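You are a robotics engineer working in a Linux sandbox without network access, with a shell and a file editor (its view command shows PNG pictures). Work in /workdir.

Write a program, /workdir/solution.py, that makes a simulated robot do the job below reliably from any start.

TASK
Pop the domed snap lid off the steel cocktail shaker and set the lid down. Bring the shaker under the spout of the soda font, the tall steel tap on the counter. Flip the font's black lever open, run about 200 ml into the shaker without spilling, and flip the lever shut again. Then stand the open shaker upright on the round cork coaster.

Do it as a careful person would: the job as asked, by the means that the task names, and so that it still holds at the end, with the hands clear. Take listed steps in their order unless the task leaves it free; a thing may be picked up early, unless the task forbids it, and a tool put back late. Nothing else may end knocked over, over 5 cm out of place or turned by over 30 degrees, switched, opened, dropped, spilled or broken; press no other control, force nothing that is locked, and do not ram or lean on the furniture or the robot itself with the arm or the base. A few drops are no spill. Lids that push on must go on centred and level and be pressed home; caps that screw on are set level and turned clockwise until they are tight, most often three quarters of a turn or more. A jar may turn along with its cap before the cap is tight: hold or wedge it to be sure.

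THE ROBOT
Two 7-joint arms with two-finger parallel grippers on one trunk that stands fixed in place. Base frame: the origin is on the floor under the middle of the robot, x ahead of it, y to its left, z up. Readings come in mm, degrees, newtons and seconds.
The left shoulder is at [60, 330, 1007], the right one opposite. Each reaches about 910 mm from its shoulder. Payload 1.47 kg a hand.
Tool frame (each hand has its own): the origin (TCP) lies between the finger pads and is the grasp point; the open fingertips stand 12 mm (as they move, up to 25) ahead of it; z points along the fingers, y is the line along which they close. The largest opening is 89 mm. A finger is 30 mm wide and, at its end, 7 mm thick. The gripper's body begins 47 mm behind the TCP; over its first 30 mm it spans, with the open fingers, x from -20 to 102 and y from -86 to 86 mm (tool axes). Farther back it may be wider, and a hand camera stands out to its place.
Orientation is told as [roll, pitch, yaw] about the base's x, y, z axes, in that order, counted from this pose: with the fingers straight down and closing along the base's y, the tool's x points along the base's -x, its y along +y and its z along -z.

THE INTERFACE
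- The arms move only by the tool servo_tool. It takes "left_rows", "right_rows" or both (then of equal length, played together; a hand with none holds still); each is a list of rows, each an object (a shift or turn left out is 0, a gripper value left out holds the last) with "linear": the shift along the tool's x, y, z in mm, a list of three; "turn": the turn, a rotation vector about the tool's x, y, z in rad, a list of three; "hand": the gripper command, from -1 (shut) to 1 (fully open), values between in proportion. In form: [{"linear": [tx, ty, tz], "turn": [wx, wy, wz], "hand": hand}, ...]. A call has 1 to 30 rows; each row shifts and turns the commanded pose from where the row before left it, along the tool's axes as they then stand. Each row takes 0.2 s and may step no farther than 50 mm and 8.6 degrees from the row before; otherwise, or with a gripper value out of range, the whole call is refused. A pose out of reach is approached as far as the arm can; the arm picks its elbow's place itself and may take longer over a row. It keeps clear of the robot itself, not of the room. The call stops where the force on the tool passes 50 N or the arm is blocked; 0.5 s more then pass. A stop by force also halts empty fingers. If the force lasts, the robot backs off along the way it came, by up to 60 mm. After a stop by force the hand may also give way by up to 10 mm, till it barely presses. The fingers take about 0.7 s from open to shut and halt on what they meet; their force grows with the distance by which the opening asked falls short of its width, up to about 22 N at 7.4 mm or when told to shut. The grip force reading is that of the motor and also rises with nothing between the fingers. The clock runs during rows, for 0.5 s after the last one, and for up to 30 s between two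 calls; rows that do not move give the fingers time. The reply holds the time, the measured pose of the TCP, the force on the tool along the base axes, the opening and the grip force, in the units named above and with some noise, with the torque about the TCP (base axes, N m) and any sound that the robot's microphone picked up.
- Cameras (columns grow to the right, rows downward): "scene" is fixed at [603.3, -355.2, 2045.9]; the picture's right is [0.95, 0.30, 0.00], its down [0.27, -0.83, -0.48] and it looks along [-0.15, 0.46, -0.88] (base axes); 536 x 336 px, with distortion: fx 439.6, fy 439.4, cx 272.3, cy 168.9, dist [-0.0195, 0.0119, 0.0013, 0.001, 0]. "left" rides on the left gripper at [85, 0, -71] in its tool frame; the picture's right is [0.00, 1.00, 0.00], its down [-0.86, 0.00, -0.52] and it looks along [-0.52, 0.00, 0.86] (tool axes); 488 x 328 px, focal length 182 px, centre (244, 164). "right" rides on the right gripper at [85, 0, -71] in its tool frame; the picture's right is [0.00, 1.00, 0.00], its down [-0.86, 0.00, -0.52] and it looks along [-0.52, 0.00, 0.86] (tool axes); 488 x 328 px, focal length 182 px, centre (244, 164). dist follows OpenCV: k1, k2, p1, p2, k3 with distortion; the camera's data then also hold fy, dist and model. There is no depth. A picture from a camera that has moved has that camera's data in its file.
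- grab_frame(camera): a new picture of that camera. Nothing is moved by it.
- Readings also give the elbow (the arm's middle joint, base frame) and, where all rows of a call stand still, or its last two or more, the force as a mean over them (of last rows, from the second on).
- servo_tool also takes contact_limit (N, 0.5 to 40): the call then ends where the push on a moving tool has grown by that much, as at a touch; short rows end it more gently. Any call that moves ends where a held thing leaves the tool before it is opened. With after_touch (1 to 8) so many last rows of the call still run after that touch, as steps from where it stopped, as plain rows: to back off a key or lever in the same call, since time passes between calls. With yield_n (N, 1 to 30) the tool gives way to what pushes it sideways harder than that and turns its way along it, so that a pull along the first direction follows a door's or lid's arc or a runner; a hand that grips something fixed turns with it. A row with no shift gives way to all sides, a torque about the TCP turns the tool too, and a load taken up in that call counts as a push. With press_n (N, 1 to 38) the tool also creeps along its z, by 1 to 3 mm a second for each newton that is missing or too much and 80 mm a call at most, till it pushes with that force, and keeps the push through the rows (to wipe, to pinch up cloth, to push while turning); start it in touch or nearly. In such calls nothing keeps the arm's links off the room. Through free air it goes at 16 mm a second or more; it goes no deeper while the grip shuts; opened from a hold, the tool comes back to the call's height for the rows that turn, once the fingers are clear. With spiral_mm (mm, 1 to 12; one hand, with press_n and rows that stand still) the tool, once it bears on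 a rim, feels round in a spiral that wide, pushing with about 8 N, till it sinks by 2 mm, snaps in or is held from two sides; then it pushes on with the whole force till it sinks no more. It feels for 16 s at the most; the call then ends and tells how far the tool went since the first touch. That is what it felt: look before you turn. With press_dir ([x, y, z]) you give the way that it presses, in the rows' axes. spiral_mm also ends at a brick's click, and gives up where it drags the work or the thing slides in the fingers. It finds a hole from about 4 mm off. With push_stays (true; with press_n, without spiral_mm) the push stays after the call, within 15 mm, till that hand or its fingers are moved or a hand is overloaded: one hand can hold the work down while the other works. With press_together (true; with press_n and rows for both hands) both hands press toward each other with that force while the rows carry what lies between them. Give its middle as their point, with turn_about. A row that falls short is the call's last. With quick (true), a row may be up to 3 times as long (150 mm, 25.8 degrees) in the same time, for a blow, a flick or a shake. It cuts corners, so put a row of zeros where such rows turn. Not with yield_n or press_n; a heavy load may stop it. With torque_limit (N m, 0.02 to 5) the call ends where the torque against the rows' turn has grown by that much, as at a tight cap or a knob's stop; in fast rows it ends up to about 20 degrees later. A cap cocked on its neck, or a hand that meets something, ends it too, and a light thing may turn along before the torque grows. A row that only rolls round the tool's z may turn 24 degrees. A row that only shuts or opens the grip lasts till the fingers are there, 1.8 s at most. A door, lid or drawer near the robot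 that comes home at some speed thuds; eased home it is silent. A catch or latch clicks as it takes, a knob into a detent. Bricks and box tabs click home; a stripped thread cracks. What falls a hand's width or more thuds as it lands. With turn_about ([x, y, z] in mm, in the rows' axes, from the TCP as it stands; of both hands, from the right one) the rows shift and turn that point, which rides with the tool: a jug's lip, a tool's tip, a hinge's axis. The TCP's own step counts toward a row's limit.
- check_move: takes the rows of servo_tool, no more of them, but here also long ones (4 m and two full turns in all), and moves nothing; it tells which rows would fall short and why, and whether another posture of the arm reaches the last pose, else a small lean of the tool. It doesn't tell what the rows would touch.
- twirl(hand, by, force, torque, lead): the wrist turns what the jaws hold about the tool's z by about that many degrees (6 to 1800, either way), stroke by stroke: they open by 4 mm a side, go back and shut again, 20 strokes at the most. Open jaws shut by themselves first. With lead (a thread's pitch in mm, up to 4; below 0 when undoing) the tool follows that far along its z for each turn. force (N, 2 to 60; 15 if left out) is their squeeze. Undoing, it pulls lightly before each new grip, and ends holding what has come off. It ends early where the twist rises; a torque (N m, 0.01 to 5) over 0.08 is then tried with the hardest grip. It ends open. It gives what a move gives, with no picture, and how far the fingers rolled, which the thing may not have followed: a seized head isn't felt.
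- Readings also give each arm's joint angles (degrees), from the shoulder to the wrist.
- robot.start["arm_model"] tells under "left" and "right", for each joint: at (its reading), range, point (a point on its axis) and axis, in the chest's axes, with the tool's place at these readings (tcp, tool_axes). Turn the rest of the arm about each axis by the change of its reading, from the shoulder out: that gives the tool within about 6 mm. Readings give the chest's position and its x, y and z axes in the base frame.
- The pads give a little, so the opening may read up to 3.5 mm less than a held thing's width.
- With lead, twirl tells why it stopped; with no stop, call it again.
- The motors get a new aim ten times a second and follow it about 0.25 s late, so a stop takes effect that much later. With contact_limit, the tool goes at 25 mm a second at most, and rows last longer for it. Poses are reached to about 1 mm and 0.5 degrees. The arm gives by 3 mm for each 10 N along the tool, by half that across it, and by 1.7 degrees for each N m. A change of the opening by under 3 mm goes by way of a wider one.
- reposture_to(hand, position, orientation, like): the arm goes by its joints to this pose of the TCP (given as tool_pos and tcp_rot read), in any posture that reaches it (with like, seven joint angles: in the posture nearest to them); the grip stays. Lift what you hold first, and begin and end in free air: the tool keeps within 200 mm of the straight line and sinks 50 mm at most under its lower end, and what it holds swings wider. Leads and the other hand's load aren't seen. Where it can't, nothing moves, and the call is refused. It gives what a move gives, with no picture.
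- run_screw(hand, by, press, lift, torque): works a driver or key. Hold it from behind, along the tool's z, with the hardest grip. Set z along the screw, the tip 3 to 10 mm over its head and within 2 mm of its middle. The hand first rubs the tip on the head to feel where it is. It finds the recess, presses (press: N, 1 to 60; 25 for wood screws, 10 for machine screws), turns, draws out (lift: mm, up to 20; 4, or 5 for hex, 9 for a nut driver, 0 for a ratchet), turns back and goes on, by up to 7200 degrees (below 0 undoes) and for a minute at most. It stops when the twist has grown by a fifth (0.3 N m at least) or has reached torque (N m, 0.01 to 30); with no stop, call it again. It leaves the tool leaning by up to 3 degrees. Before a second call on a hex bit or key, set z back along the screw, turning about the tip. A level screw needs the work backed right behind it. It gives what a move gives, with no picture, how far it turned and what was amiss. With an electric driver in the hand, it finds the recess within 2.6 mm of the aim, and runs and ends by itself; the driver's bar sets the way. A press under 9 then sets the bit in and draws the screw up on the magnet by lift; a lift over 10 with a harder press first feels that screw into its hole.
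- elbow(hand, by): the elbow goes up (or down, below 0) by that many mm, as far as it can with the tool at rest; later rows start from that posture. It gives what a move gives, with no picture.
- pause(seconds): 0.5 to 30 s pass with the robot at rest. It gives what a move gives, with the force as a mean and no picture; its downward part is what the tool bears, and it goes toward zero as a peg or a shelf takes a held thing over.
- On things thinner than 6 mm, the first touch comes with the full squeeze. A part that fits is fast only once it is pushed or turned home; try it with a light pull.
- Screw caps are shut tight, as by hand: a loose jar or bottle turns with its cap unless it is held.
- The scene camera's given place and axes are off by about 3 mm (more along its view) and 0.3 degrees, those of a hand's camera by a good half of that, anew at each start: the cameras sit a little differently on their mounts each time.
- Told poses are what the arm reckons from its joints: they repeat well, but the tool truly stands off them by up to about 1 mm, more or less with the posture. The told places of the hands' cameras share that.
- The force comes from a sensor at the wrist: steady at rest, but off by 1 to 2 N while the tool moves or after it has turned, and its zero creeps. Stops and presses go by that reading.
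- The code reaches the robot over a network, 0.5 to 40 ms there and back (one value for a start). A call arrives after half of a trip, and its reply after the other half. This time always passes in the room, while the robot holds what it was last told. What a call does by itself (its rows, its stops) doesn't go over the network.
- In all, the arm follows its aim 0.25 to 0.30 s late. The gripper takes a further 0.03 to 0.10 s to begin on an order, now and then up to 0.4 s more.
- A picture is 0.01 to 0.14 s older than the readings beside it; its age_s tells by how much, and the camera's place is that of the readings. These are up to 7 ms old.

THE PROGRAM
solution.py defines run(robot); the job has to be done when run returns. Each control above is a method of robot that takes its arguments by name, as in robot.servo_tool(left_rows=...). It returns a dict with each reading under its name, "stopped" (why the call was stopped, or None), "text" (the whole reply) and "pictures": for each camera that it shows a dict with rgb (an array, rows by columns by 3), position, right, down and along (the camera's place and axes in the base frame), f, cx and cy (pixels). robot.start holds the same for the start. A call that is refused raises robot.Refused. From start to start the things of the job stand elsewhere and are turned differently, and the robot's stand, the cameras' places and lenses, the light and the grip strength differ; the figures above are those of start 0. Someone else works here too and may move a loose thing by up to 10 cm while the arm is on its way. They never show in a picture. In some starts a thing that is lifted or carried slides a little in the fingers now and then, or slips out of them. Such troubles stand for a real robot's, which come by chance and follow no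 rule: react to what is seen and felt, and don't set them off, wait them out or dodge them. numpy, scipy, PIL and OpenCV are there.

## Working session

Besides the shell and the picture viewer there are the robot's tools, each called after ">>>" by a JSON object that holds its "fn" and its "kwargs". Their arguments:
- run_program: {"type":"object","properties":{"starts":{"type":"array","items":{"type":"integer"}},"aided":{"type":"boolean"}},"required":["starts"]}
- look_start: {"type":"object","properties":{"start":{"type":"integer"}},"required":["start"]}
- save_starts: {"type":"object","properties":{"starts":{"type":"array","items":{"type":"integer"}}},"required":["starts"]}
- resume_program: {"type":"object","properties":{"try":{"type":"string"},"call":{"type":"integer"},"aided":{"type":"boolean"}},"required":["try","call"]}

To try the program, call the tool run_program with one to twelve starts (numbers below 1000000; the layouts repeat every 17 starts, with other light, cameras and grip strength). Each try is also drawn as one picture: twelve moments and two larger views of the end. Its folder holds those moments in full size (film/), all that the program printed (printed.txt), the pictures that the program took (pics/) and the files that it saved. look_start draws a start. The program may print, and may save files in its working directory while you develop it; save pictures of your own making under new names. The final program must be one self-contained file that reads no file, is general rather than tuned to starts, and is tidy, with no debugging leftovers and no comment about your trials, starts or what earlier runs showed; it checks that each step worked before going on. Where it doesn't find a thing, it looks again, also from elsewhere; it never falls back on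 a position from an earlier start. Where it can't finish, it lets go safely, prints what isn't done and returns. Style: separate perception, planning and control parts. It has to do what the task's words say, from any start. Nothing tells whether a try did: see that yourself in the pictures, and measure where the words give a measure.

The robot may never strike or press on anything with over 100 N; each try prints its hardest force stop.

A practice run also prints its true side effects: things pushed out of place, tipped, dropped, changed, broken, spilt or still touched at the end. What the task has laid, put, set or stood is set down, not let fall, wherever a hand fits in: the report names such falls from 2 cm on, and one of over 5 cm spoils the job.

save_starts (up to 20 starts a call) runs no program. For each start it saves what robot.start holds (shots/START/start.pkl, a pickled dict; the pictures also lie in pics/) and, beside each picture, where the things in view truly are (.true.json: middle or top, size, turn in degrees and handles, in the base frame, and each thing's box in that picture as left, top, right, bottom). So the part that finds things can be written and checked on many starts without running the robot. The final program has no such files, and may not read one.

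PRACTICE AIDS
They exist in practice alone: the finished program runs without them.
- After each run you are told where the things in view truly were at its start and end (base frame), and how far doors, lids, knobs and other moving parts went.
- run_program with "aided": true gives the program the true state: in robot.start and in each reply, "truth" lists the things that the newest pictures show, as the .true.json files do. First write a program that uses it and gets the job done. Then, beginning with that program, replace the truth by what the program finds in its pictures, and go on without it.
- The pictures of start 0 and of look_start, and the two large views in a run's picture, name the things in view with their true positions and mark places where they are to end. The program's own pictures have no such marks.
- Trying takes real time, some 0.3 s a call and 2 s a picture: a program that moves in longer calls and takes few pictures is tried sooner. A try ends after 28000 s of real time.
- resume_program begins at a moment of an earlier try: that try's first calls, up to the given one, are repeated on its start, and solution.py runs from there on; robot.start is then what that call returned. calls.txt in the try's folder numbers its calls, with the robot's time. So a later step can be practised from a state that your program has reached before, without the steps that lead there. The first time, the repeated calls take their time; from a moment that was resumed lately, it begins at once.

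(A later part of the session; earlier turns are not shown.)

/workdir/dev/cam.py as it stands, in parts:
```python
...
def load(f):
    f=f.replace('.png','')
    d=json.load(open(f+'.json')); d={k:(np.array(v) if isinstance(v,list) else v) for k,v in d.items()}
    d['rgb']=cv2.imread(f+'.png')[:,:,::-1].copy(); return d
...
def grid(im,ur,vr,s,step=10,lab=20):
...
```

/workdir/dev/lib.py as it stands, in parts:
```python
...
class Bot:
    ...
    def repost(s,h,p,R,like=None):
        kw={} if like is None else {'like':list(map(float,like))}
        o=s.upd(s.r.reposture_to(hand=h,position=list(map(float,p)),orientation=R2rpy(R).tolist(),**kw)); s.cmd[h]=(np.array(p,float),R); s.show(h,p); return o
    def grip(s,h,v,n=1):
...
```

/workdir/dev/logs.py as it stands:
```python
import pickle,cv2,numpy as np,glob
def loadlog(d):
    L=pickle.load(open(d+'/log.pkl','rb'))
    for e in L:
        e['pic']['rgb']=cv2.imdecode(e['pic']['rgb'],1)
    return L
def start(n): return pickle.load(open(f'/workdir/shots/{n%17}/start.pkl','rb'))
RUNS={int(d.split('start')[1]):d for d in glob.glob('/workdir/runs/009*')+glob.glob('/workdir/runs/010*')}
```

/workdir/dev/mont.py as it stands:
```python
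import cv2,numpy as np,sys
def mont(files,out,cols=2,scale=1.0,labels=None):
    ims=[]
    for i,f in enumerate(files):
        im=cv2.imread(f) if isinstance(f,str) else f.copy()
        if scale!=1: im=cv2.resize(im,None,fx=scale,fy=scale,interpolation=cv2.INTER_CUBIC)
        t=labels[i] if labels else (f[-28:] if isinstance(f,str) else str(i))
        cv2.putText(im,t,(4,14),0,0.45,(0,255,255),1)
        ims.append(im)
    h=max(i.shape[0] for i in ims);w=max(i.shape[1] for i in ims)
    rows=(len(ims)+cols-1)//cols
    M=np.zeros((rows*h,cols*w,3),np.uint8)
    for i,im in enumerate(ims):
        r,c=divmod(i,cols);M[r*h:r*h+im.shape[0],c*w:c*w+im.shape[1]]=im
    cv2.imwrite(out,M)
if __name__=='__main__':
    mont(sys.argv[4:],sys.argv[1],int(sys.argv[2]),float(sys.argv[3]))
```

View /workdir/view/m.png

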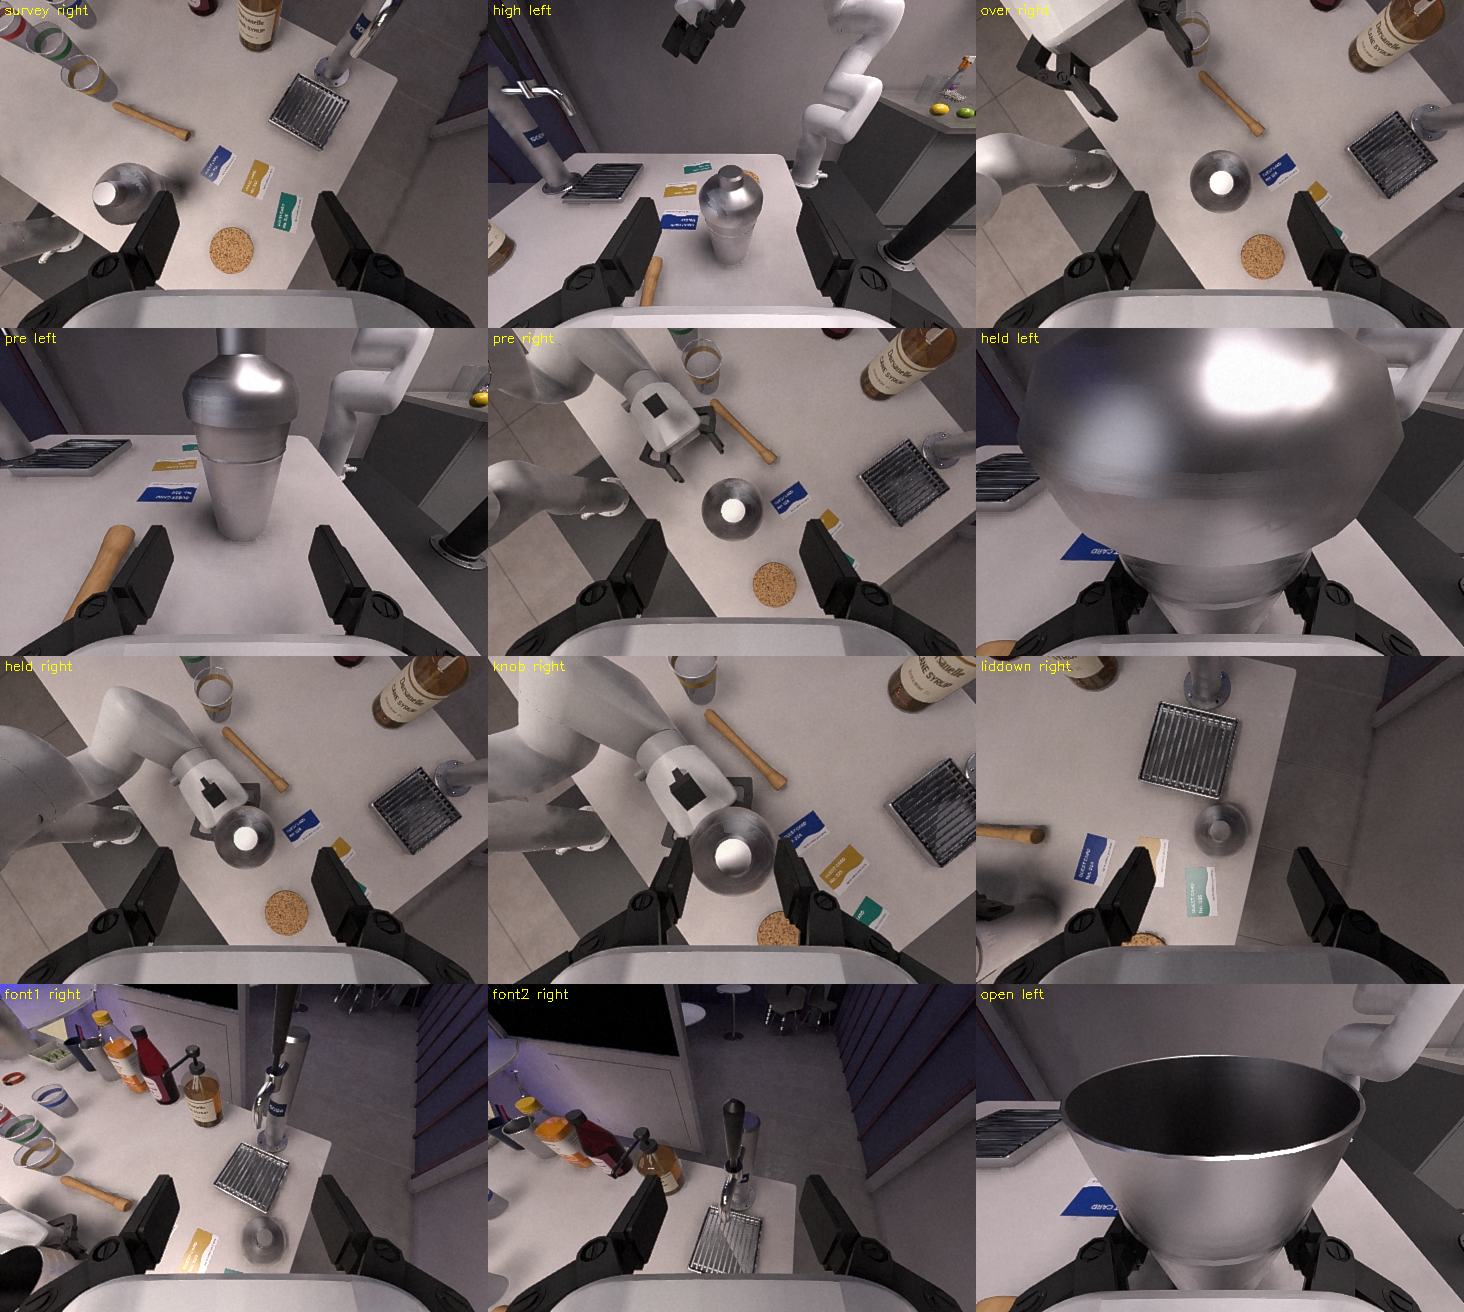

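```bash
cd /workdir; python3 dev/mont.py view/m.png 4 0.72 $(for i in 1 2 3 4 5 6 7 8 9 10 11 12 13 14 15 16; do echo shots/$i/pics/000_scene.png; done); ls shots/1/pics; cat shots/1/pics/000_scene.true.json | head -c 1500
```

```text
000_left.json
000_left.png
000_left.true.json
000_right.json
000_right.png
000_right.true.json
000_scene.json
000_scene.png
000_scene.true.json
{"time_s": 0.0, "things": [{"name": "cocktail shaker", "centre": [360.0, 120.0, 975.0], "size": [88.0, 86.0, 150.0], "yaw": -90.0, "tilt": 0, "foot_top_z": [900.0, 1050.0]}, {"name": "coaster", "centre": [330.0, -80.0, 903.0], "size": [100.0, 100.0, 6.0], "yaw": -90.0, "tilt": 0, "foot_top_z": [900.0, 906.0], "box": [284, 191, 309, 216]}, {"name": "shaker lid", "centre": [360.0, 120.0, 1069.0], "size": [98.0, 98.0, 59.0], "yaw": -90.0, "tilt": 0, "foot_top_z": [1040.0, 1099.0], "box": [240, 220, 268, 249]}, {"name": "yellow-banded cup", "centre": [490.0, 400.0, 941.0], "size": [82.0, 80.0, 82.0], "yaw": -90.0, "tilt": 0, "foot_top_z": [900.0, 982.0]}, {"name": "muddler", "centre": [485.0, 250.0, 914.0], "size": [205.0, 28.0, 28.0], "yaw": -82.0, "tilt": 0, "foot_top_z": [900.0, 928.0], "handles": [[479.0, 291.0, 912.0]], "box": [195, 212, 229, 258]}, {"name": "green-banded cup", "centre": [515.0, 520.0, 941.0], "size": [82.0, 80.0, 82.0], "yaw": -90.0, "tilt": 0, "foot_top_z": [900.0, 982.0]}, {"name": "guest card", "centre": [470.0, -150.0, 900.0], "size": [86.0, 54.0, 1.0], "yaw": 17.0, "tilt": 0, "foot_top_z": [900.0, 901.0], "box": [271, 157, 295, 178]}, {"name": "lid", "centre": [840.0, 330.0, 1118.0], "size": [36.0, 36.0, 16.0], "yaw": -98.0, "tilt": 0, "foot_top_z": [1110.0, 1126.0], "box": [102, 173, 115, 184]}, {"name": "blue-banded cup", "centre": [630.0, 580.0, 941.0], "size": [82.0, 80.0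, 82.0], "yaw": -90.0, "tilt": 0, "foot_top_z": [900.0, 982.0], "box": [101, 2
```

View /workdir/view/m.png

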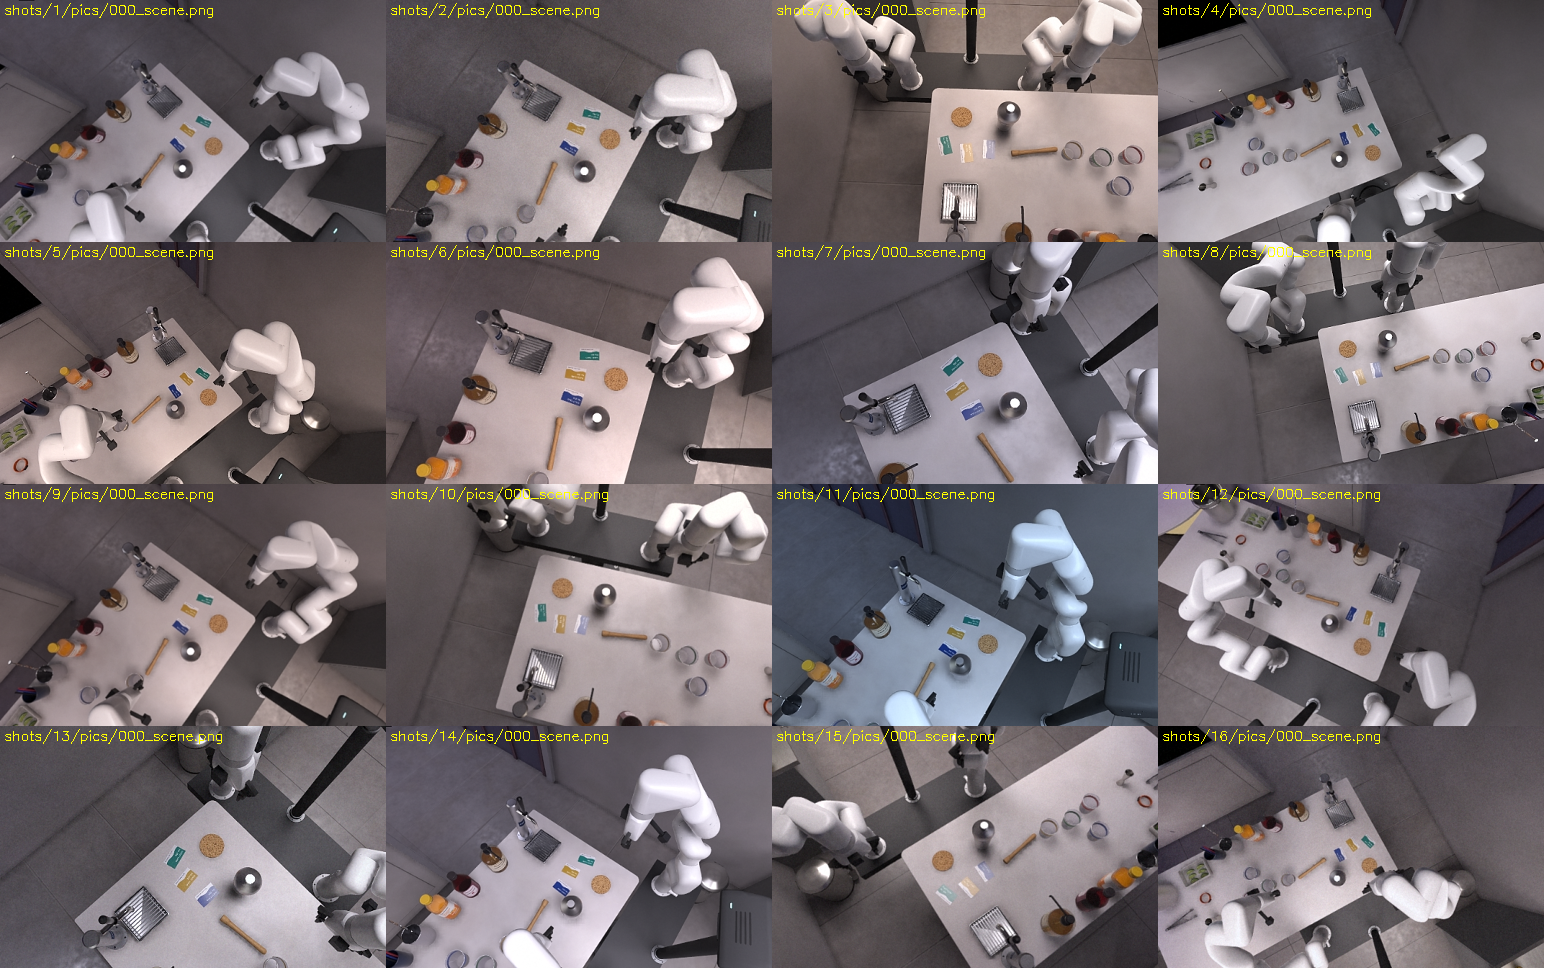

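```bash
cd /workdir; cat > dev/v2.py <<'E'
import sys; sys.path.insert(0,'dev')
from logs import *; import json
for n,d in sorted(RUNS.items()):
    L=pickle.load(open(d+'/log.pkl','rb'))
    T0=json.load(open(f'shots/{n}/pics/000_scene.true.json'))['things']
    for c in('left','right'): T0+=json.load(open(f'shots/{n}/pics/000_{c}.true.json'))['things']
    seen=set()
    for e in L:
        for t in e['truth']:
            c=[u for u in T0 if u['name']==t['name']]
            if not c or 'centre' not in t: continue
            dd=min(np.linalg.norm(np.array(u['centre'])-t['centre']) for u in c)
            if dd>3 and t['name'] not in seen:
                seen.add(t['name'])
                if (t['name'],e['tag']) in(('shaker lid','popped'),('cocktail shaker','carry'),('soda font lever','stream')): continue
                print(n,e['tag'],t['name'],round(dd),t['centre'])
print(sorted({t['name'] for e in L for t in e['truth']}))
E
python3 dev/v2.py; ls runs/010_start5
```

```text
1 survey guest card 102 [500.0, -50.0, 900.0]
3 survey guest card 102 [500.0, 0.0, 900.0]
4 survey guest card 104 [600.0, -50.0, 900.0]
8 survey guest card 104 [500.0, 0.0, 900.0]
8 near coaster 6 [325.0, -34.0, 903.0]
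9 survey guest card 102 [480.0, 0.0, 900.0]
10 survey guest card 104 [600.0, -50.0, 900.0]
12 survey guest card 102 [480.0, 0.0, 900.0]
13 near coaster 855 [133.0, -146.0, 71.0]
15 survey guest card 104 [550.0, -50.0, 900.0]
['blue-banded cup', 'coaster', 'cocktail shaker', 'drip tray grate', 'green-banded cup', 'grenadine bottle', 'guest card', 'lid', 'muddler', 'red-banded cup', 'shaker lid', 'soda font drip tray', 'soda font lever', 'syrup pump', 'syrup pump bottle', 'yellow-banded cup']
calls.txt
film
film.png
log.pkl
pics
printed.txt
solution.py
```

```bash
cd /workdir; cat > dev/v3.py <<'E'
import sys; sys.path.insert(0,'dev')
from logs import *
for n in map(int,sys.argv[1:]):
    L=pickle.load(open(RUNS[n]+'/log.pkl','rb')); print('==',n); last=None
    for e in L[6:]:
        t=[t for t in e['truth'] if t['name']=='cocktail shaker']; s=e['state']
        if t and e['tag']!=last: print(e['tag'],s['time'],t[0]['centre'],t[0]['tilt'],'tcp',s['left_tool_pos'],'dz',round(t[0]['centre'][2]-s['left_tool_pos'][2]),'w',s['left_width'],s['left_gripper_force']); last=e['tag']
E
python3 dev/v3.py 4 7 5
```

```text
== 4
held 16.5 [460.0, 120.0, 975.0] 0 tcp [459.9, 122.1, 975.2] dz 0 w 76.7 27.7
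knob 17.6 [460.0, 120.0, 975.0] 0 tcp [459.9, 122.1, 975.2] dz 0 w 76.7 27.8
popped 22.5 [460.0, 120.0, 975.0] 0 tcp [459.9, 122.0, 975.2] dz 0 w 76.7 28.1
lidheld 28.2 [460.0, 120.0, 975.0] 0 tcp [459.9, 122.0, 975.2] dz 0 w 76.7 28.5
liddown 34.6 [460.0, 120.0, 975.0] 0 tcp [459.9, 122.1, 975.1] dz 0 w 76.7 27.7
font1 36.2 [460.0, 120.0, 975.0] 0 tcp [459.9, 122.1, 975.1] dz 0 w 76.7 28.1
font2 38.1 [460.0, 120.0, 975.0] 0 tcp [460.0, 122.2, 975.1] dz 0 w 76.7 28.0
open 38.1 [460.0, 120.0, 975.0] 0 tcp [460.0, 122.2, 975.1] dz 0 w 76.7 28.0
carry 45.8 [723.0, 26.0, 1013.0] 2 tcp [722.9, 27.8, 1000.1] dz 13 w 74.8 22.4
under 48.1 [811.0, -68.0, 1017.0] 2 tcp [810.2, -65.8, 1000.8] dz 16 w 74.5 26.9
stream 69.2 [810.0, -69.0, 1017.0] 2 tcp [809.5, -67.4, 1001.5] dz 16 w 74.5 27.3
dry 92.0 [810.0, -69.0, 1017.0] 2 tcp [809.5, -67.5, 1001.1] dz 16 w 74.5 28.0
shut 93.5 [809.0, -70.0, 1017.0] 2 tcp [809.1, -68.2, 1001.2] dz 16 w 74.5 27.8
coaster 96.3 [809.0, -70.0, 1017.0] 2 tcp [809.3, -67.9, 1001.1] dz 16 w 74.5 28.2
near 103.2 [429.0, 34.0, 1021.0] 3 tcp [430.1, 30.6, 1002.0] dz 19 w 73.6 26.0
above 105.3 [429.0, -74.0, 1021.0] 3 tcp [430.2, -77.7, 1001.7] dz 19 w 73.6 26.8
released 110.0 [425.0, -79.0, 981.0] 0 tcp [430.5, -78.8, 971.4] dz 10 w 88.8 0.0
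end 111.7 [425.0, -79.0, 981.0] 0 tcp [420.3, 30.1, 981.1] dz 0 w 88.8 0.0
== 7
held 20.6 [360.0, 20.0, 975.0] 0 tcp [360.2, 22.0, 975.5] dz 0 w 76.4 27.2
knob 21.9 [360.0, 20.0, 975.0] 0 tcp [360.1, 22.1, 975.5] dz 0 w 76.4 27.7
popped 26.8 [360.0, 20.0, 975.0] 0 tcp [360.2, 22.1, 975.4] dz 0 w 76.4 27.1
lidheld 33.4 [360.0, 20.0, 975.0] 0 tcp [360.2, 22.0, 975.4] dz 0 w 76.4 27.8
liddown 39.2 [360.0, 20.0, 975.0] 0 tcp [360.1, 22.0, 975.4] dz 0 w 76.4 27.4
font1 41.0 [360.0, 20.0, 975.0] 0 tcp [360.1, 22.1, 975.4] dz 0 w 76.4 27.3
font2 42.8 [360.0, 20.0, 975.0] 0 tcp [360.2, 22.0, 975.4] dz 0 w 76.4 27.7
open 42.8 [360.0, 20.0, 975.0] 0 tcp [360.2, 22.0, 975.4] dz 0 w 76.4 27.7
carry 51.3 [641.0, -63.0, 999.0] 0 tcp [640.4, -60.6, 999.6] dz -1 w 76.4 27.7
under 53.9 [709.0, -171.0, 999.0] 0 tcp [708.8, -169.2, 1000.5] dz -2 w 76.4 27.6
stream 74.6 [710.0, -171.0, 999.0] 0 tcp [709.0, -168.7, 999.9] dz -1 w 76.4 27.2
dry 97.6 [710.0, -171.0, 998.0] 0 tcp [709.1, -168.9, 999.6] dz -2 w 76.4 28.2
shut 99.0 [709.0, -171.0, 998.0] 0 tcp [708.8, -169.2, 999.5] dz -2 w 76.4 27.8
coaster 101.8 [710.0, -171.0, 998.0] 0 tcp [709.0, -168.9, 999.6] dz -2 w 76.4 27.9
near 109.6 [330.0, -69.0, 1005.0] 3 tcp [330.7, -70.3, 1002.1] dz 3 w 76.0 26.2
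above 112.0 [329.0, -177.0, 1005.0] 2 tcp [330.4, -178.9, 1002.2] dz 3 w 76.0 27.2
released 116.5 [329.0, -180.0, 981.0] 0 tcp [330.3, -179.2, 979.4] dz 2 w 88.8 0.0
end 118.5 [329.0, -180.0, 981.0] 0 tcp [320.4, -69.9, 988.6] dz -8 w 88.8 0.1
== 5
held 16.8 [359.0, 70.0, 975.0] 0 tcp [359.6, 72.2, 975.4] dz 0 w 76.8 27.9
knob 18.0 [359.0, 70.0, 975.0] 0 tcp [359.6, 72.3, 975.4] dz 0 w 76.8 27.7
popped 23.7 [359.0, 70.0, 975.0] 0 tcp [359.7, 72.3, 975.4] dz 0 w 76.8 27.6
lidheld 30.3 [359.0, 70.0, 975.0] 0 tcp [359.8, 72.3, 975.5] dz 0 w 76.8 27.3
liddown 36.2 [359.0, 70.0, 975.0] 0 tcp [359.8, 72.3, 975.4] dz 0 w 76.8 28.0
font1 38.0 [359.0, 70.0, 975.0] 0 tcp [359.7, 72.4, 975.4] dz 0 w 76.8 27.8
font2 39.4 [359.0, 70.0, 975.0] 0 tcp [359.8, 72.3, 975.4] dz 0 w 76.8 27.7
open 39.4 [359.0, 70.0, 975.0] 0 tcp [359.8, 72.3, 975.4] dz 0 w 76.8 27.7
carry 48.4 [636.0, -16.0, 985.0] 1 tcp [634.4, -13.5, 1000.5] dz -16 w 78.9 25.2
under 51.0 [710.0, -121.0, 985.0] 0 tcp [708.5, -118.1, 1000.6] dz -16 w 78.9 25.3
stream 72.0 [710.0, -121.0, 985.0] 0 tcp [708.5, -118.2, 1000.7] dz -16 w 78.9 24.7
dry 95.0 [710.0, -121.0, 985.0] 0 tcp [708.5, -118.3, 1000.7] dz -16 w 78.9 25.7
shut 96.4 [710.0, -121.0, 985.0] 0 tcp [708.3, -118.5, 1000.7] dz -16 w 78.9 24.9
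coaster 99.0 [710.0, -121.0, 985.0] 0 tcp [708.4, -118.4, 1000.7] dz -16 w 78.9 24.9
near 106.6 [330.0, -23.0, 987.0] 1 tcp [329.9, -19.8, 1001.9] dz -15 w 78.9 25.2
above 109.0 [330.0, -131.0, 987.0] 1 tcp [329.8, -127.7, 1002.3] dz -15 w 78.9 25.1
released 111.6 [329.0, -131.0, 981.0] 0 tcp [329.7, -127.8, 996.6] dz -16 w 88.7 0.0
end 113.6 [329.0, -131.0, 981.0] 0 tcp [319.6, -19.3, 1006.5] dz -26 w 88.7 0.1
```

```bash
mkdir -p /workdir/src; cd /workdir; cat > src/p0_head.py <<'E'
"""Open a cocktail shaker, fill it at the soda font and stand it on the coaster.

One hand (the holder) grips the shaker from the side and keeps it; the other (the helper)
pops the lid, works the lever and serves as a movable camera.

The file has four parts: geometry, perception, planning and control. Lengths are in mm,
angles in degrees unless a name says otherwise, forces in newtons, times in seconds.
"""
import itertools
import warnings
from collections import namedtuple

import cv2
import numpy as np
from scipy import ndimage, sparse
from scipy.sparse.csgraph import dijkstra
from scipy.spatial.transform import Rotation


class Trouble(Exception):
    """A step could not be done, even after trying again."""


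E
cat > src/p1_geometry.py <<'E'
# ======================================================================================
# Geometry
# ======================================================================================

X, Y, Z = np.eye(3)
FINGERS_DOWN = np.diag([-1.0, 1.0, -1.0])


def norm(vector):
    return float(np.linalg.norm(vector))


def unit(vectors):
    vectors = np.asarray(vectors, float)
    return vectors / np.maximum(np.linalg.norm(vectors, axis=-1, keepdims=True), 1e-9)


def level(vector):
    """The horizontal part of a vector."""
    return np.array([vector[0], vector[1], 0.0])


def heading(yaw):
    return np.array([np.cos(np.radians(yaw)), np.sin(np.radians(yaw)), 0.0])


def bearing(vector):
    return float(np.degrees(np.arctan2(vector[1], vector[0])))


def angle_between(a, b):
    return float(np.degrees(np.arccos(np.clip(unit(a) @ unit(b), -1, 1))))


def rotation(turn):
    """The matrix of a rotation vector that is given in degrees."""
    return Rotation.from_rotvec(np.radians(turn)).as_matrix()


def pointing(yaw, pitch):
    """Tool axes: fingers along `yaw` and `pitch` below level, closing level, camera on top."""
    z = heading(yaw) * np.cos(np.radians(pitch)) - Z * np.sin(np.radians(pitch))
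    y = heading(yaw - 90)
    return np.column_stack([np.cross(y, z), y, z])


class Pose:
    """A position `p` and axes `R` (its columns)."""

    def __init__(self, p, R=None):
        self.p = np.array(p, float)
        self.R = np.eye(3) if R is None else np.array(R, float)

    @classmethod
    def from_reading(cls, position, rpy):
        return cls(position, Rotation.from_euler("xyz", rpy, degrees=True).as_matrix() @ FINGERS_DOWN)

    def rpy(self):
        with warnings.catch_warnings():
            warnings.simplefilter("ignore")
            return Rotation.from_matrix(self.R @ FINGERS_DOWN.T).as_euler("xyz", degrees=True)

    @property
    def z(self):
        return self.R[:, 2]

    def __matmul__(self, other):
        return Pose(self.apply(other.p), self.R @ other.R)

    def inverse(self):
        return Pose(-self.p @ self.R, self.R.T)

    def apply(self, points):
        return np.asarray(points, float) @ self.R.T + self.p

    def shifted(self, shift):
        return Pose(self.p + shift, self.R)

    def backed(self, distance):
        return self.shifted(-distance * self.z)

    def turned(self, turn, about=None):
        """Turned by a rotation vector (base axes) about a point, by default its own origin."""
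        about = self.p if about is None else about
        matrix = rotation(turn)
        return Pose(about + matrix @ (self.p - about), matrix @ self.R)

    def turn_to(self, other):
        return np.degrees(Rotation.from_matrix(other.R @ self.R.T).as_rotvec())

    def steps_to(self, other, length, angle):
        """Evenly spaced poses up to `other`, no farther apart than `length` and `angle`."""
        shift, turn = other.p - self.p, self.turn_to(other)
        count = max(1, int(np.ceil(max(norm(shift) / length, norm(turn) / angle))))
        return [self.turned(turn * i / count).shifted(shift * i / count) for i in range(1, count + 1)]


E
cat > src/p2_match.py <<'E'
# ======================================================================================
# Perception: pictures, and shapes matched to their edges
# ======================================================================================


class View:
    """One picture with its camera, its edge directions and the parts that the robot hides."""

    def __init__(self, picture, robot_shape=()):
        self.rgb = np.asarray(picture["rgb"], np.float32)[..., :3]
        self.eye = np.array(picture["position"], float)
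        self.axes = np.array([picture[key] for key in ("right", "down", "along")], float)
        self.focal = np.array([picture["f"], picture.get("fy", picture["f"])], float)
        self.centre = np.array([picture["cx"], picture["cy"]], float) - 0.5
        self.lens = picture.get("dist")
        self.clear = self._clear_of(robot_shape)
        self._edges = {0: self._edge_directions()}

    def project(self, points):
        """Pixels of points in the base frame; those beside or behind the camera get -1000."""
        local = (np.asarray(points, float) - self.eye) @ self.axes.T
        depth = np.maximum(local[..., 2], 1e-3)
        x, y = local[..., 0] / depth, local[..., 1] / depth
        r2 = x * x + y * y
        if self.lens is not None:
            k1, k2, p1, p2, k3 = self.lens
            gain = 1 + r2 * (k1 + r2 * (k2 + r2 * k3))
            x, y = (x * gain + 2 * p1 * x * y + p2 * (r2 + 2 * x * x),
                    y * gain + 2 * p2 * x * y + p1 * (r2 + 2 * y * y))
        pixels = np.stack([x, y], -1) * self.focal + self.centre
        return np.where(r2[..., None] < 30, pixels, -1000).astype(np.float32)

    def ray(self, pixel):
        return unit(np.append((np.asarray(pixel) - self.centre) / self.focal, 1) @ self.axes)

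    def pixels_per_mm(self, point):
        return self.focal[0] / max(norm(point - self.eye), 30)

    @staticmethod
    def sample(image, pixels):
        """Values of an image at a two-dimensional array of pixels; zero outside of it."""
        return cv2.remap(image, pixels, None, cv2.INTER_LINEAR, borderMode=cv2.BORDER_CONSTANT)

    def edges(self, blur=0.0):
        """Edge directions as double-angle vectors, of length up to 1 on an edge's crest."""
        key = int(round(2 * min(blur, 8)))
        if key not in self._edges:
            sigma = key / 2
            self._edges[key] = cv2.GaussianBlur(self._edges[0], (0, 0), sigma) * np.hypot(1, sigma)
        return self._edges[key]

    def _edge_directions(self):
        smooth = cv2.GaussianBlur(np.sqrt(self.rgb + 8), (0, 0), 0.7)
        gx, gy = cv2.Scharr(smooth, -1, 1, 0), cv2.Scharr(smooth, -1, 0, 1)
        xx, yy, xy = (gx * gx).sum(-1), (gy * gy).sum(-1), (gx * gy).sum(-1)
        energy = xx + yy
        floor = 8 * np.percentile(energy, 35) + 8
        scale = self.clear / (cv2.dilate(energy, np.ones((3, 3))) + floor)
        return np.dstack([(yy - xx) * scale, -2 * xy * scale]).astype(np.float32)

    def _clear_of(self, robot_shape):
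        """1 where none of the convex point sets of `robot_shape` covers the picture."""
        clear = np.ones(self.rgb.shape[:2], np.float32)
        for points in robot_shape:
            pixels = self.project(points)
            pixels = pixels[pixels[:, 0] != -1000]
            if len(pixels) > 2:
                cv2.fillConvexPoly(clear, cv2.convexHull(np.round(pixels).astype(np.int32)), 0)
        return clear


class Lathe:
    """A solid of revolution: (height, radius) pairs along the z of `place`.

    `creases` are the indices of those pairs whose circle shows as a line on the surface.
    """

    def __init__(self, profile, creases=(), place=Pose([0, 0, 0])):
        self.heights, self.radii = np.array(profile, float).T
        self.creases = set(creases)
        self.place = place

    def radius(self, height):
        return np.interp(height, self.heights, self.radii, left=0, right=0)

    def contains(self, points):
        local = self.place.inverse().apply(points)
        inside = (local[..., 2] > self.heights[0] + 0.5) & (local[..., 2] < self.heights[-1] - 0.5)
        return inside & (np.hypot(local[..., 0], local[..., 1]) < self.radius(local[..., 2]) - 0.7)

    def lines(self, eye, spacing):
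        """Points on the outline and the creases as seen from `eye`, and their tangents."""
        eye = self.place.inverse().apply(eye)
        reach, azimuth = max(np.hypot(*eye[:2]), 1e-6), np.arctan2(eye[1], eye[0])
        rise, growth = np.diff(self.heights), np.diff(self.radii)
        points, tangents = [], []

        def outward(angles):
            return np.column_stack([np.cos(angles), np.sin(angles), np.zeros(len(angles))])

        for height, radius, dh, dr in zip(self.heights, self.radii, rise, growth):
            cosine = (radius + dr / max(dh, 1e-6) * (eye[2] - height)) / reach
            count = int(round(np.hypot(dh, dr) / spacing))
            if abs(cosine) < 1 and count:
                share = ((np.arange(count) + 0.5) / count)[:, None]
                for out in outward(azimuth + np.array([-1, 1]) * np.arccos(cosine)):
                    along = dr * out + dh * Z
                    points.append(radius * out + height * Z + share * along)
                    tangents.append(np.tile(along, (count, 1)))

        faces = [(0, -1), *zip(rise, -growth), (0, 1)]
        for i, (height, radius) in enumerate(zip(self.heights, self.radii)):
            out = outward(np.linspace(0, 2 * np.pi, max(6, int(2 * np.pi * radius / spacing)), endpoint=False))
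            circle = radius * out + height * Z
            below, above = [((eye - circle) * (a * out + b * Z)).sum(1) > 0 for a, b in faces[i:i + 2]]
            shown = below | above if i in self.creases else below != above
            points.append(circle[shown])
            tangents.append(np.cross(Z, out[shown]))
        return self.place.apply(np.vstack(points)), unit(np.vstack(tangents)) @ self.place.R.T


class Shape:
    """A rigid thing made of lathes. Parts in `screens` hide lines but are not matched."""

    def __init__(self, parts, screens=(), spacing=5.0):
        self.parts, self.screens, self.spacing = list(parts), list(screens), spacing

    def template(self, pose, view):
        """The visible line points at `pose`, with their double-angle directions in `view`."""
        eye = pose.inverse().apply(view.eye)
        points, tangents = map(np.vstack, zip(*[part.lines(eye, self.spacing) for part in self.parts]))
        sight = points[:, None] + unit(eye - points)[:, None] * np.geomspace(3, 220, 36)[:, None]
        hidden = np.any([part.contains(sight).any(1) for part in self.parts + self.screens], 0)
        points, tangents = pose.apply(points[~hidden]), tangents[~hidden] @ pose.R.T
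        along = view.project(points + tangents) - view.project(points)
        angle = 2 * np.arctan2(along[:, 1], along[:, 0])
        return points, np.column_stack([np.cos(angle), np.sin(angle)]).astype(np.float32)


Match = namedtuple("Match", "pose score")


def agreement(view, points, directions, blur):
    """For each row of `points`: the summed fit to the edges, and the count of points in sight."""
    pixels = view.project(points)
    fit = (view.sample(view.edges(blur), pixels) * directions).sum((1, 2))
    return fit, view.sample(view.clear, pixels).sum(1)


def scores(shape, pose, views, turns, shifts, step=0.0):
    """How well `shape` fits the views (up to 1) when `pose` is turned and shifted, row by row."""
    matrices = rotation(turns).transpose(0, 2, 1)
    total, seen = np.zeros(len(shifts)), np.zeros(len(shifts))
    for view in views:
        points, directions = shape.template(pose, view)
        if len(points):
            moved = (points - pose.p) @ matrices + (pose.p + shifts)[:, None]
            blur = 0.45 * step * view.pixels_per_mm(points.mean(0))
            fit, count = agreement(view, moved, directions, blur)
            total += fit / len(points)
            seen += count / len(points)
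    return total / np.maximum(seen, min(1.2, 0.45 * len(views)))


def score(shape, pose, views):
    return float(scores(shape, pose, views, np.zeros((1, 3)), np.zeros((1, 3)))[0])


def refine(shape, pose, views, shifts=(X, Y), turns=(), steps=(3, 1.5, 0.6)):
    """Improve a pose from coarse to fine, along the given shifts (mm) and turns (degrees)."""
    freedoms = np.array([[*shift, 0, 0, 0] for shift in shifts] + [[0, 0, 0, *turn] for turn in turns])
    trials = np.array(list(itertools.product(range(-2, 3), repeat=len(freedoms))), float)
    for step in steps:
        moves = step * trials @ freedoms
        for _ in range(3):
            best = np.argmax(scores(shape, pose, views, moves[:, 3:], moves[:, :3], step))
            pose = pose.turned(moves[best, 3:]).shifted(moves[best, :3])
            if np.abs(trials[best]).max() < 2:
                break
    return Match(pose, score(shape, pose, views))


class Grid:
    """Square cells on a level plane, around `middle`."""

    def __init__(self, middle, half_size, step):
        self.step = step
        self.half = np.ceil(np.broadcast_to(half_size, 2) / step).astype(int)
        self.middle = np.array(middle, float)
        i, j = np.mgrid[-self.half[0]:self.half[0] + 1, -self.half[1]:self.half[1] + 1]
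        self.points = self.middle + step * np.dstack([i, j, 0 * i])
        self.shape = i.shape

    def cell(self, points):
        index = np.round((np.asarray(points)[..., :2] - self.middle[:2]) / self.step).astype(int) + self.half
        return tuple(np.moveaxis(np.clip(index, 0, 2 * self.half), -1, 0))

    def peaks(self, values, count, apart=30):
        crest = values == ndimage.maximum_filter(values, int(2 * apart / self.step) + 1)
        order = np.argsort(-values[crest])[:count]
        return [tuple(index) for index in np.argwhere(crest)[order]]


def score_map(shape, grid, views, R=None, patch=60):
    """The score of `shape` standing on each cell of a grid."""
    values = np.zeros(grid.shape)
    size = int(patch / grid.step)
    for i, j in itertools.product(range(0, grid.shape[0], size), range(0, grid.shape[1], size)):
        cells = grid.points[i:i + size, j:j + size]
        middle = cells.mean((0, 1))
        shifts = (cells - middle).reshape(-1, 3)
        fit = scores(shape, Pose(middle, R), views, 0 * shifts, shifts, grid.step)
        values[i:i + size, j:j + size] = fit.reshape(cells.shape[:2])
    return values


def search(shape, grid, views, count=4):
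    """The best upright match of a shape anywhere on a grid."""
    starts = grid.peaks(score_map(shape, grid, views), count)
    return max((refine(shape, Pose(grid.points[cell]), views) for cell in starts), key=lambda m: m.score)


E
cat > src/p3_things.py <<'E'
TIN = Lathe([(0, 31.5), (107, 39.7), (150, 43)], creases=(0, 1, 2))
LID_PROFILE = [(0, 46), (12, 47.5), (24, 41), (33, 30), (39, 17), (57, 17), (59, 14)]
LID_SEAT = 140.0
SHAKER_OPEN = Shape([TIN])
LID = Shape([Lathe(LID_PROFILE, creases=(0, 4, 5))])
SHAKER_SHUT = Shape([TIN, Lathe(LID_PROFILE, (0, 4, 5), Pose(LID_SEAT * Z))])
COASTER = Shape([Lathe([(0, 50), (6, 50)])])
ALONG_X = np.column_stack([Y, Z, X])
COLUMN = Lathe([(0, 45), (6, 45), (6.1, 27), (298, 27)], place=Pose([130, 0, 0]))
VALVE = Lathe([(240, 12), (272, 12)], place=Pose([55, 0, 0]))
HANDLE = Lathe([(4, 6), (30, 6), (35, 9), (114, 12), (122, 7)], place=Pose([55, 0, 268]))
PIPE = Lathe([(20, 7), (105, 7)], place=Pose([0, 0, 255], ALONG_X))
SPOUT = Lathe([(202, 7), (235, 7)])
FONT = Shape([COLUMN, VALVE, HANDLE, PIPE, SPOUT])
E
cat > dev/dv.py <<'E'
import sys,glob; sys.path.insert(0,'/workdir/dev')
from logs import *; from mont import mont
for f in sorted(glob.glob('/workdir/src/p[0-4]*.py')): exec(compile(open(f).read(),f,'exec'))
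def draw(view,items,scale=3,crop=None,pad=15,gamma=0.75):
    im=(255*(view.rgb[:,:,::-1]/255)**gamma).astype(np.uint8); px=[]
    for sh,pose in items: px.append(view.project(sh.template(pose,view)[0]))
    P=np.vstack(px); h,w=im.shape[:2]; P=P[(P[:,0]>0)&(P[:,0]<w)&(P[:,1]>0)&(P[:,1]<h)]
    x0,y0,x1,y1=0,0,w,h
    if crop and len(P):
        x0,y0=np.maximum(P.min(0)-pad,0).astype(int); x1,y1=np.minimum(P.max(0)+pad,[w,h]).astype(int); scale=min(crop[0]/(x1-x0),crop[1]/(y1-y0))
    im=cv2.resize(im[y0:y1,x0:x1],None,fx=scale,fy=scale,interpolation=cv2.INTER_CUBIC)
    for p in P: cv2.circle(im,tuple(int(v) for v in ((p-[x0,y0]+.5)*scale-.5).round()),1,(0,255,0),-1)
    return im
def tr(e,name):
    t=[t for t in e['truth'] if t['name']==name]; return t[0] if t else None
def base(e,name):
    t=tr(e,name); return None if t is None else np.array([*t['centre'][:2],t['foot_top_z'][0]])
def get(L,tag,cam): return [e for e in L if e['tag']==tag and e['cam']==cam][0]
def fontpos(n):
    import json
    c=[t for t in json.load(open(f'/workdir/shots/{n%17}/pics/000_scene.true.json'))['things'] if t['name']=='coaster'][0]['centre']
    return np.array([c[0]+380,c[1]+10,900.])
E
cat > dev/v4.py <<'E'
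exec(open('/workdir/dev/dv.py').read())
L=loadlog(RUNS[2]); F=fontpos(2); S=F+[-350,190,0]; ims=[]
for tag,cam,sh,p in [('pre','left',SHAKER_SHUT,S),('high','left',SHAKER_SHUT,S),('survey','right',SHAKER_SHUT,S),('open','left',SHAKER_OPEN,S),('font1','right',FONT,F),('high','left',FONT,F),('carry','left',FONT,F),('font2','right',FONT,F)]:
    v=View(get(L,tag,cam)['pic']); ims.append(draw(v,[(sh,Pose(p))],crop=(380,560))); print(tag,round(score(sh,Pose(p),[v]),2))
mont(ims,'view/m.png',4)
E
python3 dev/v4.py
```

```text
pre 0.28
high 0.37
survey 0.08
open 0.17
font1 0.15
high 0.32
carry 0.04
font2 0.18
```

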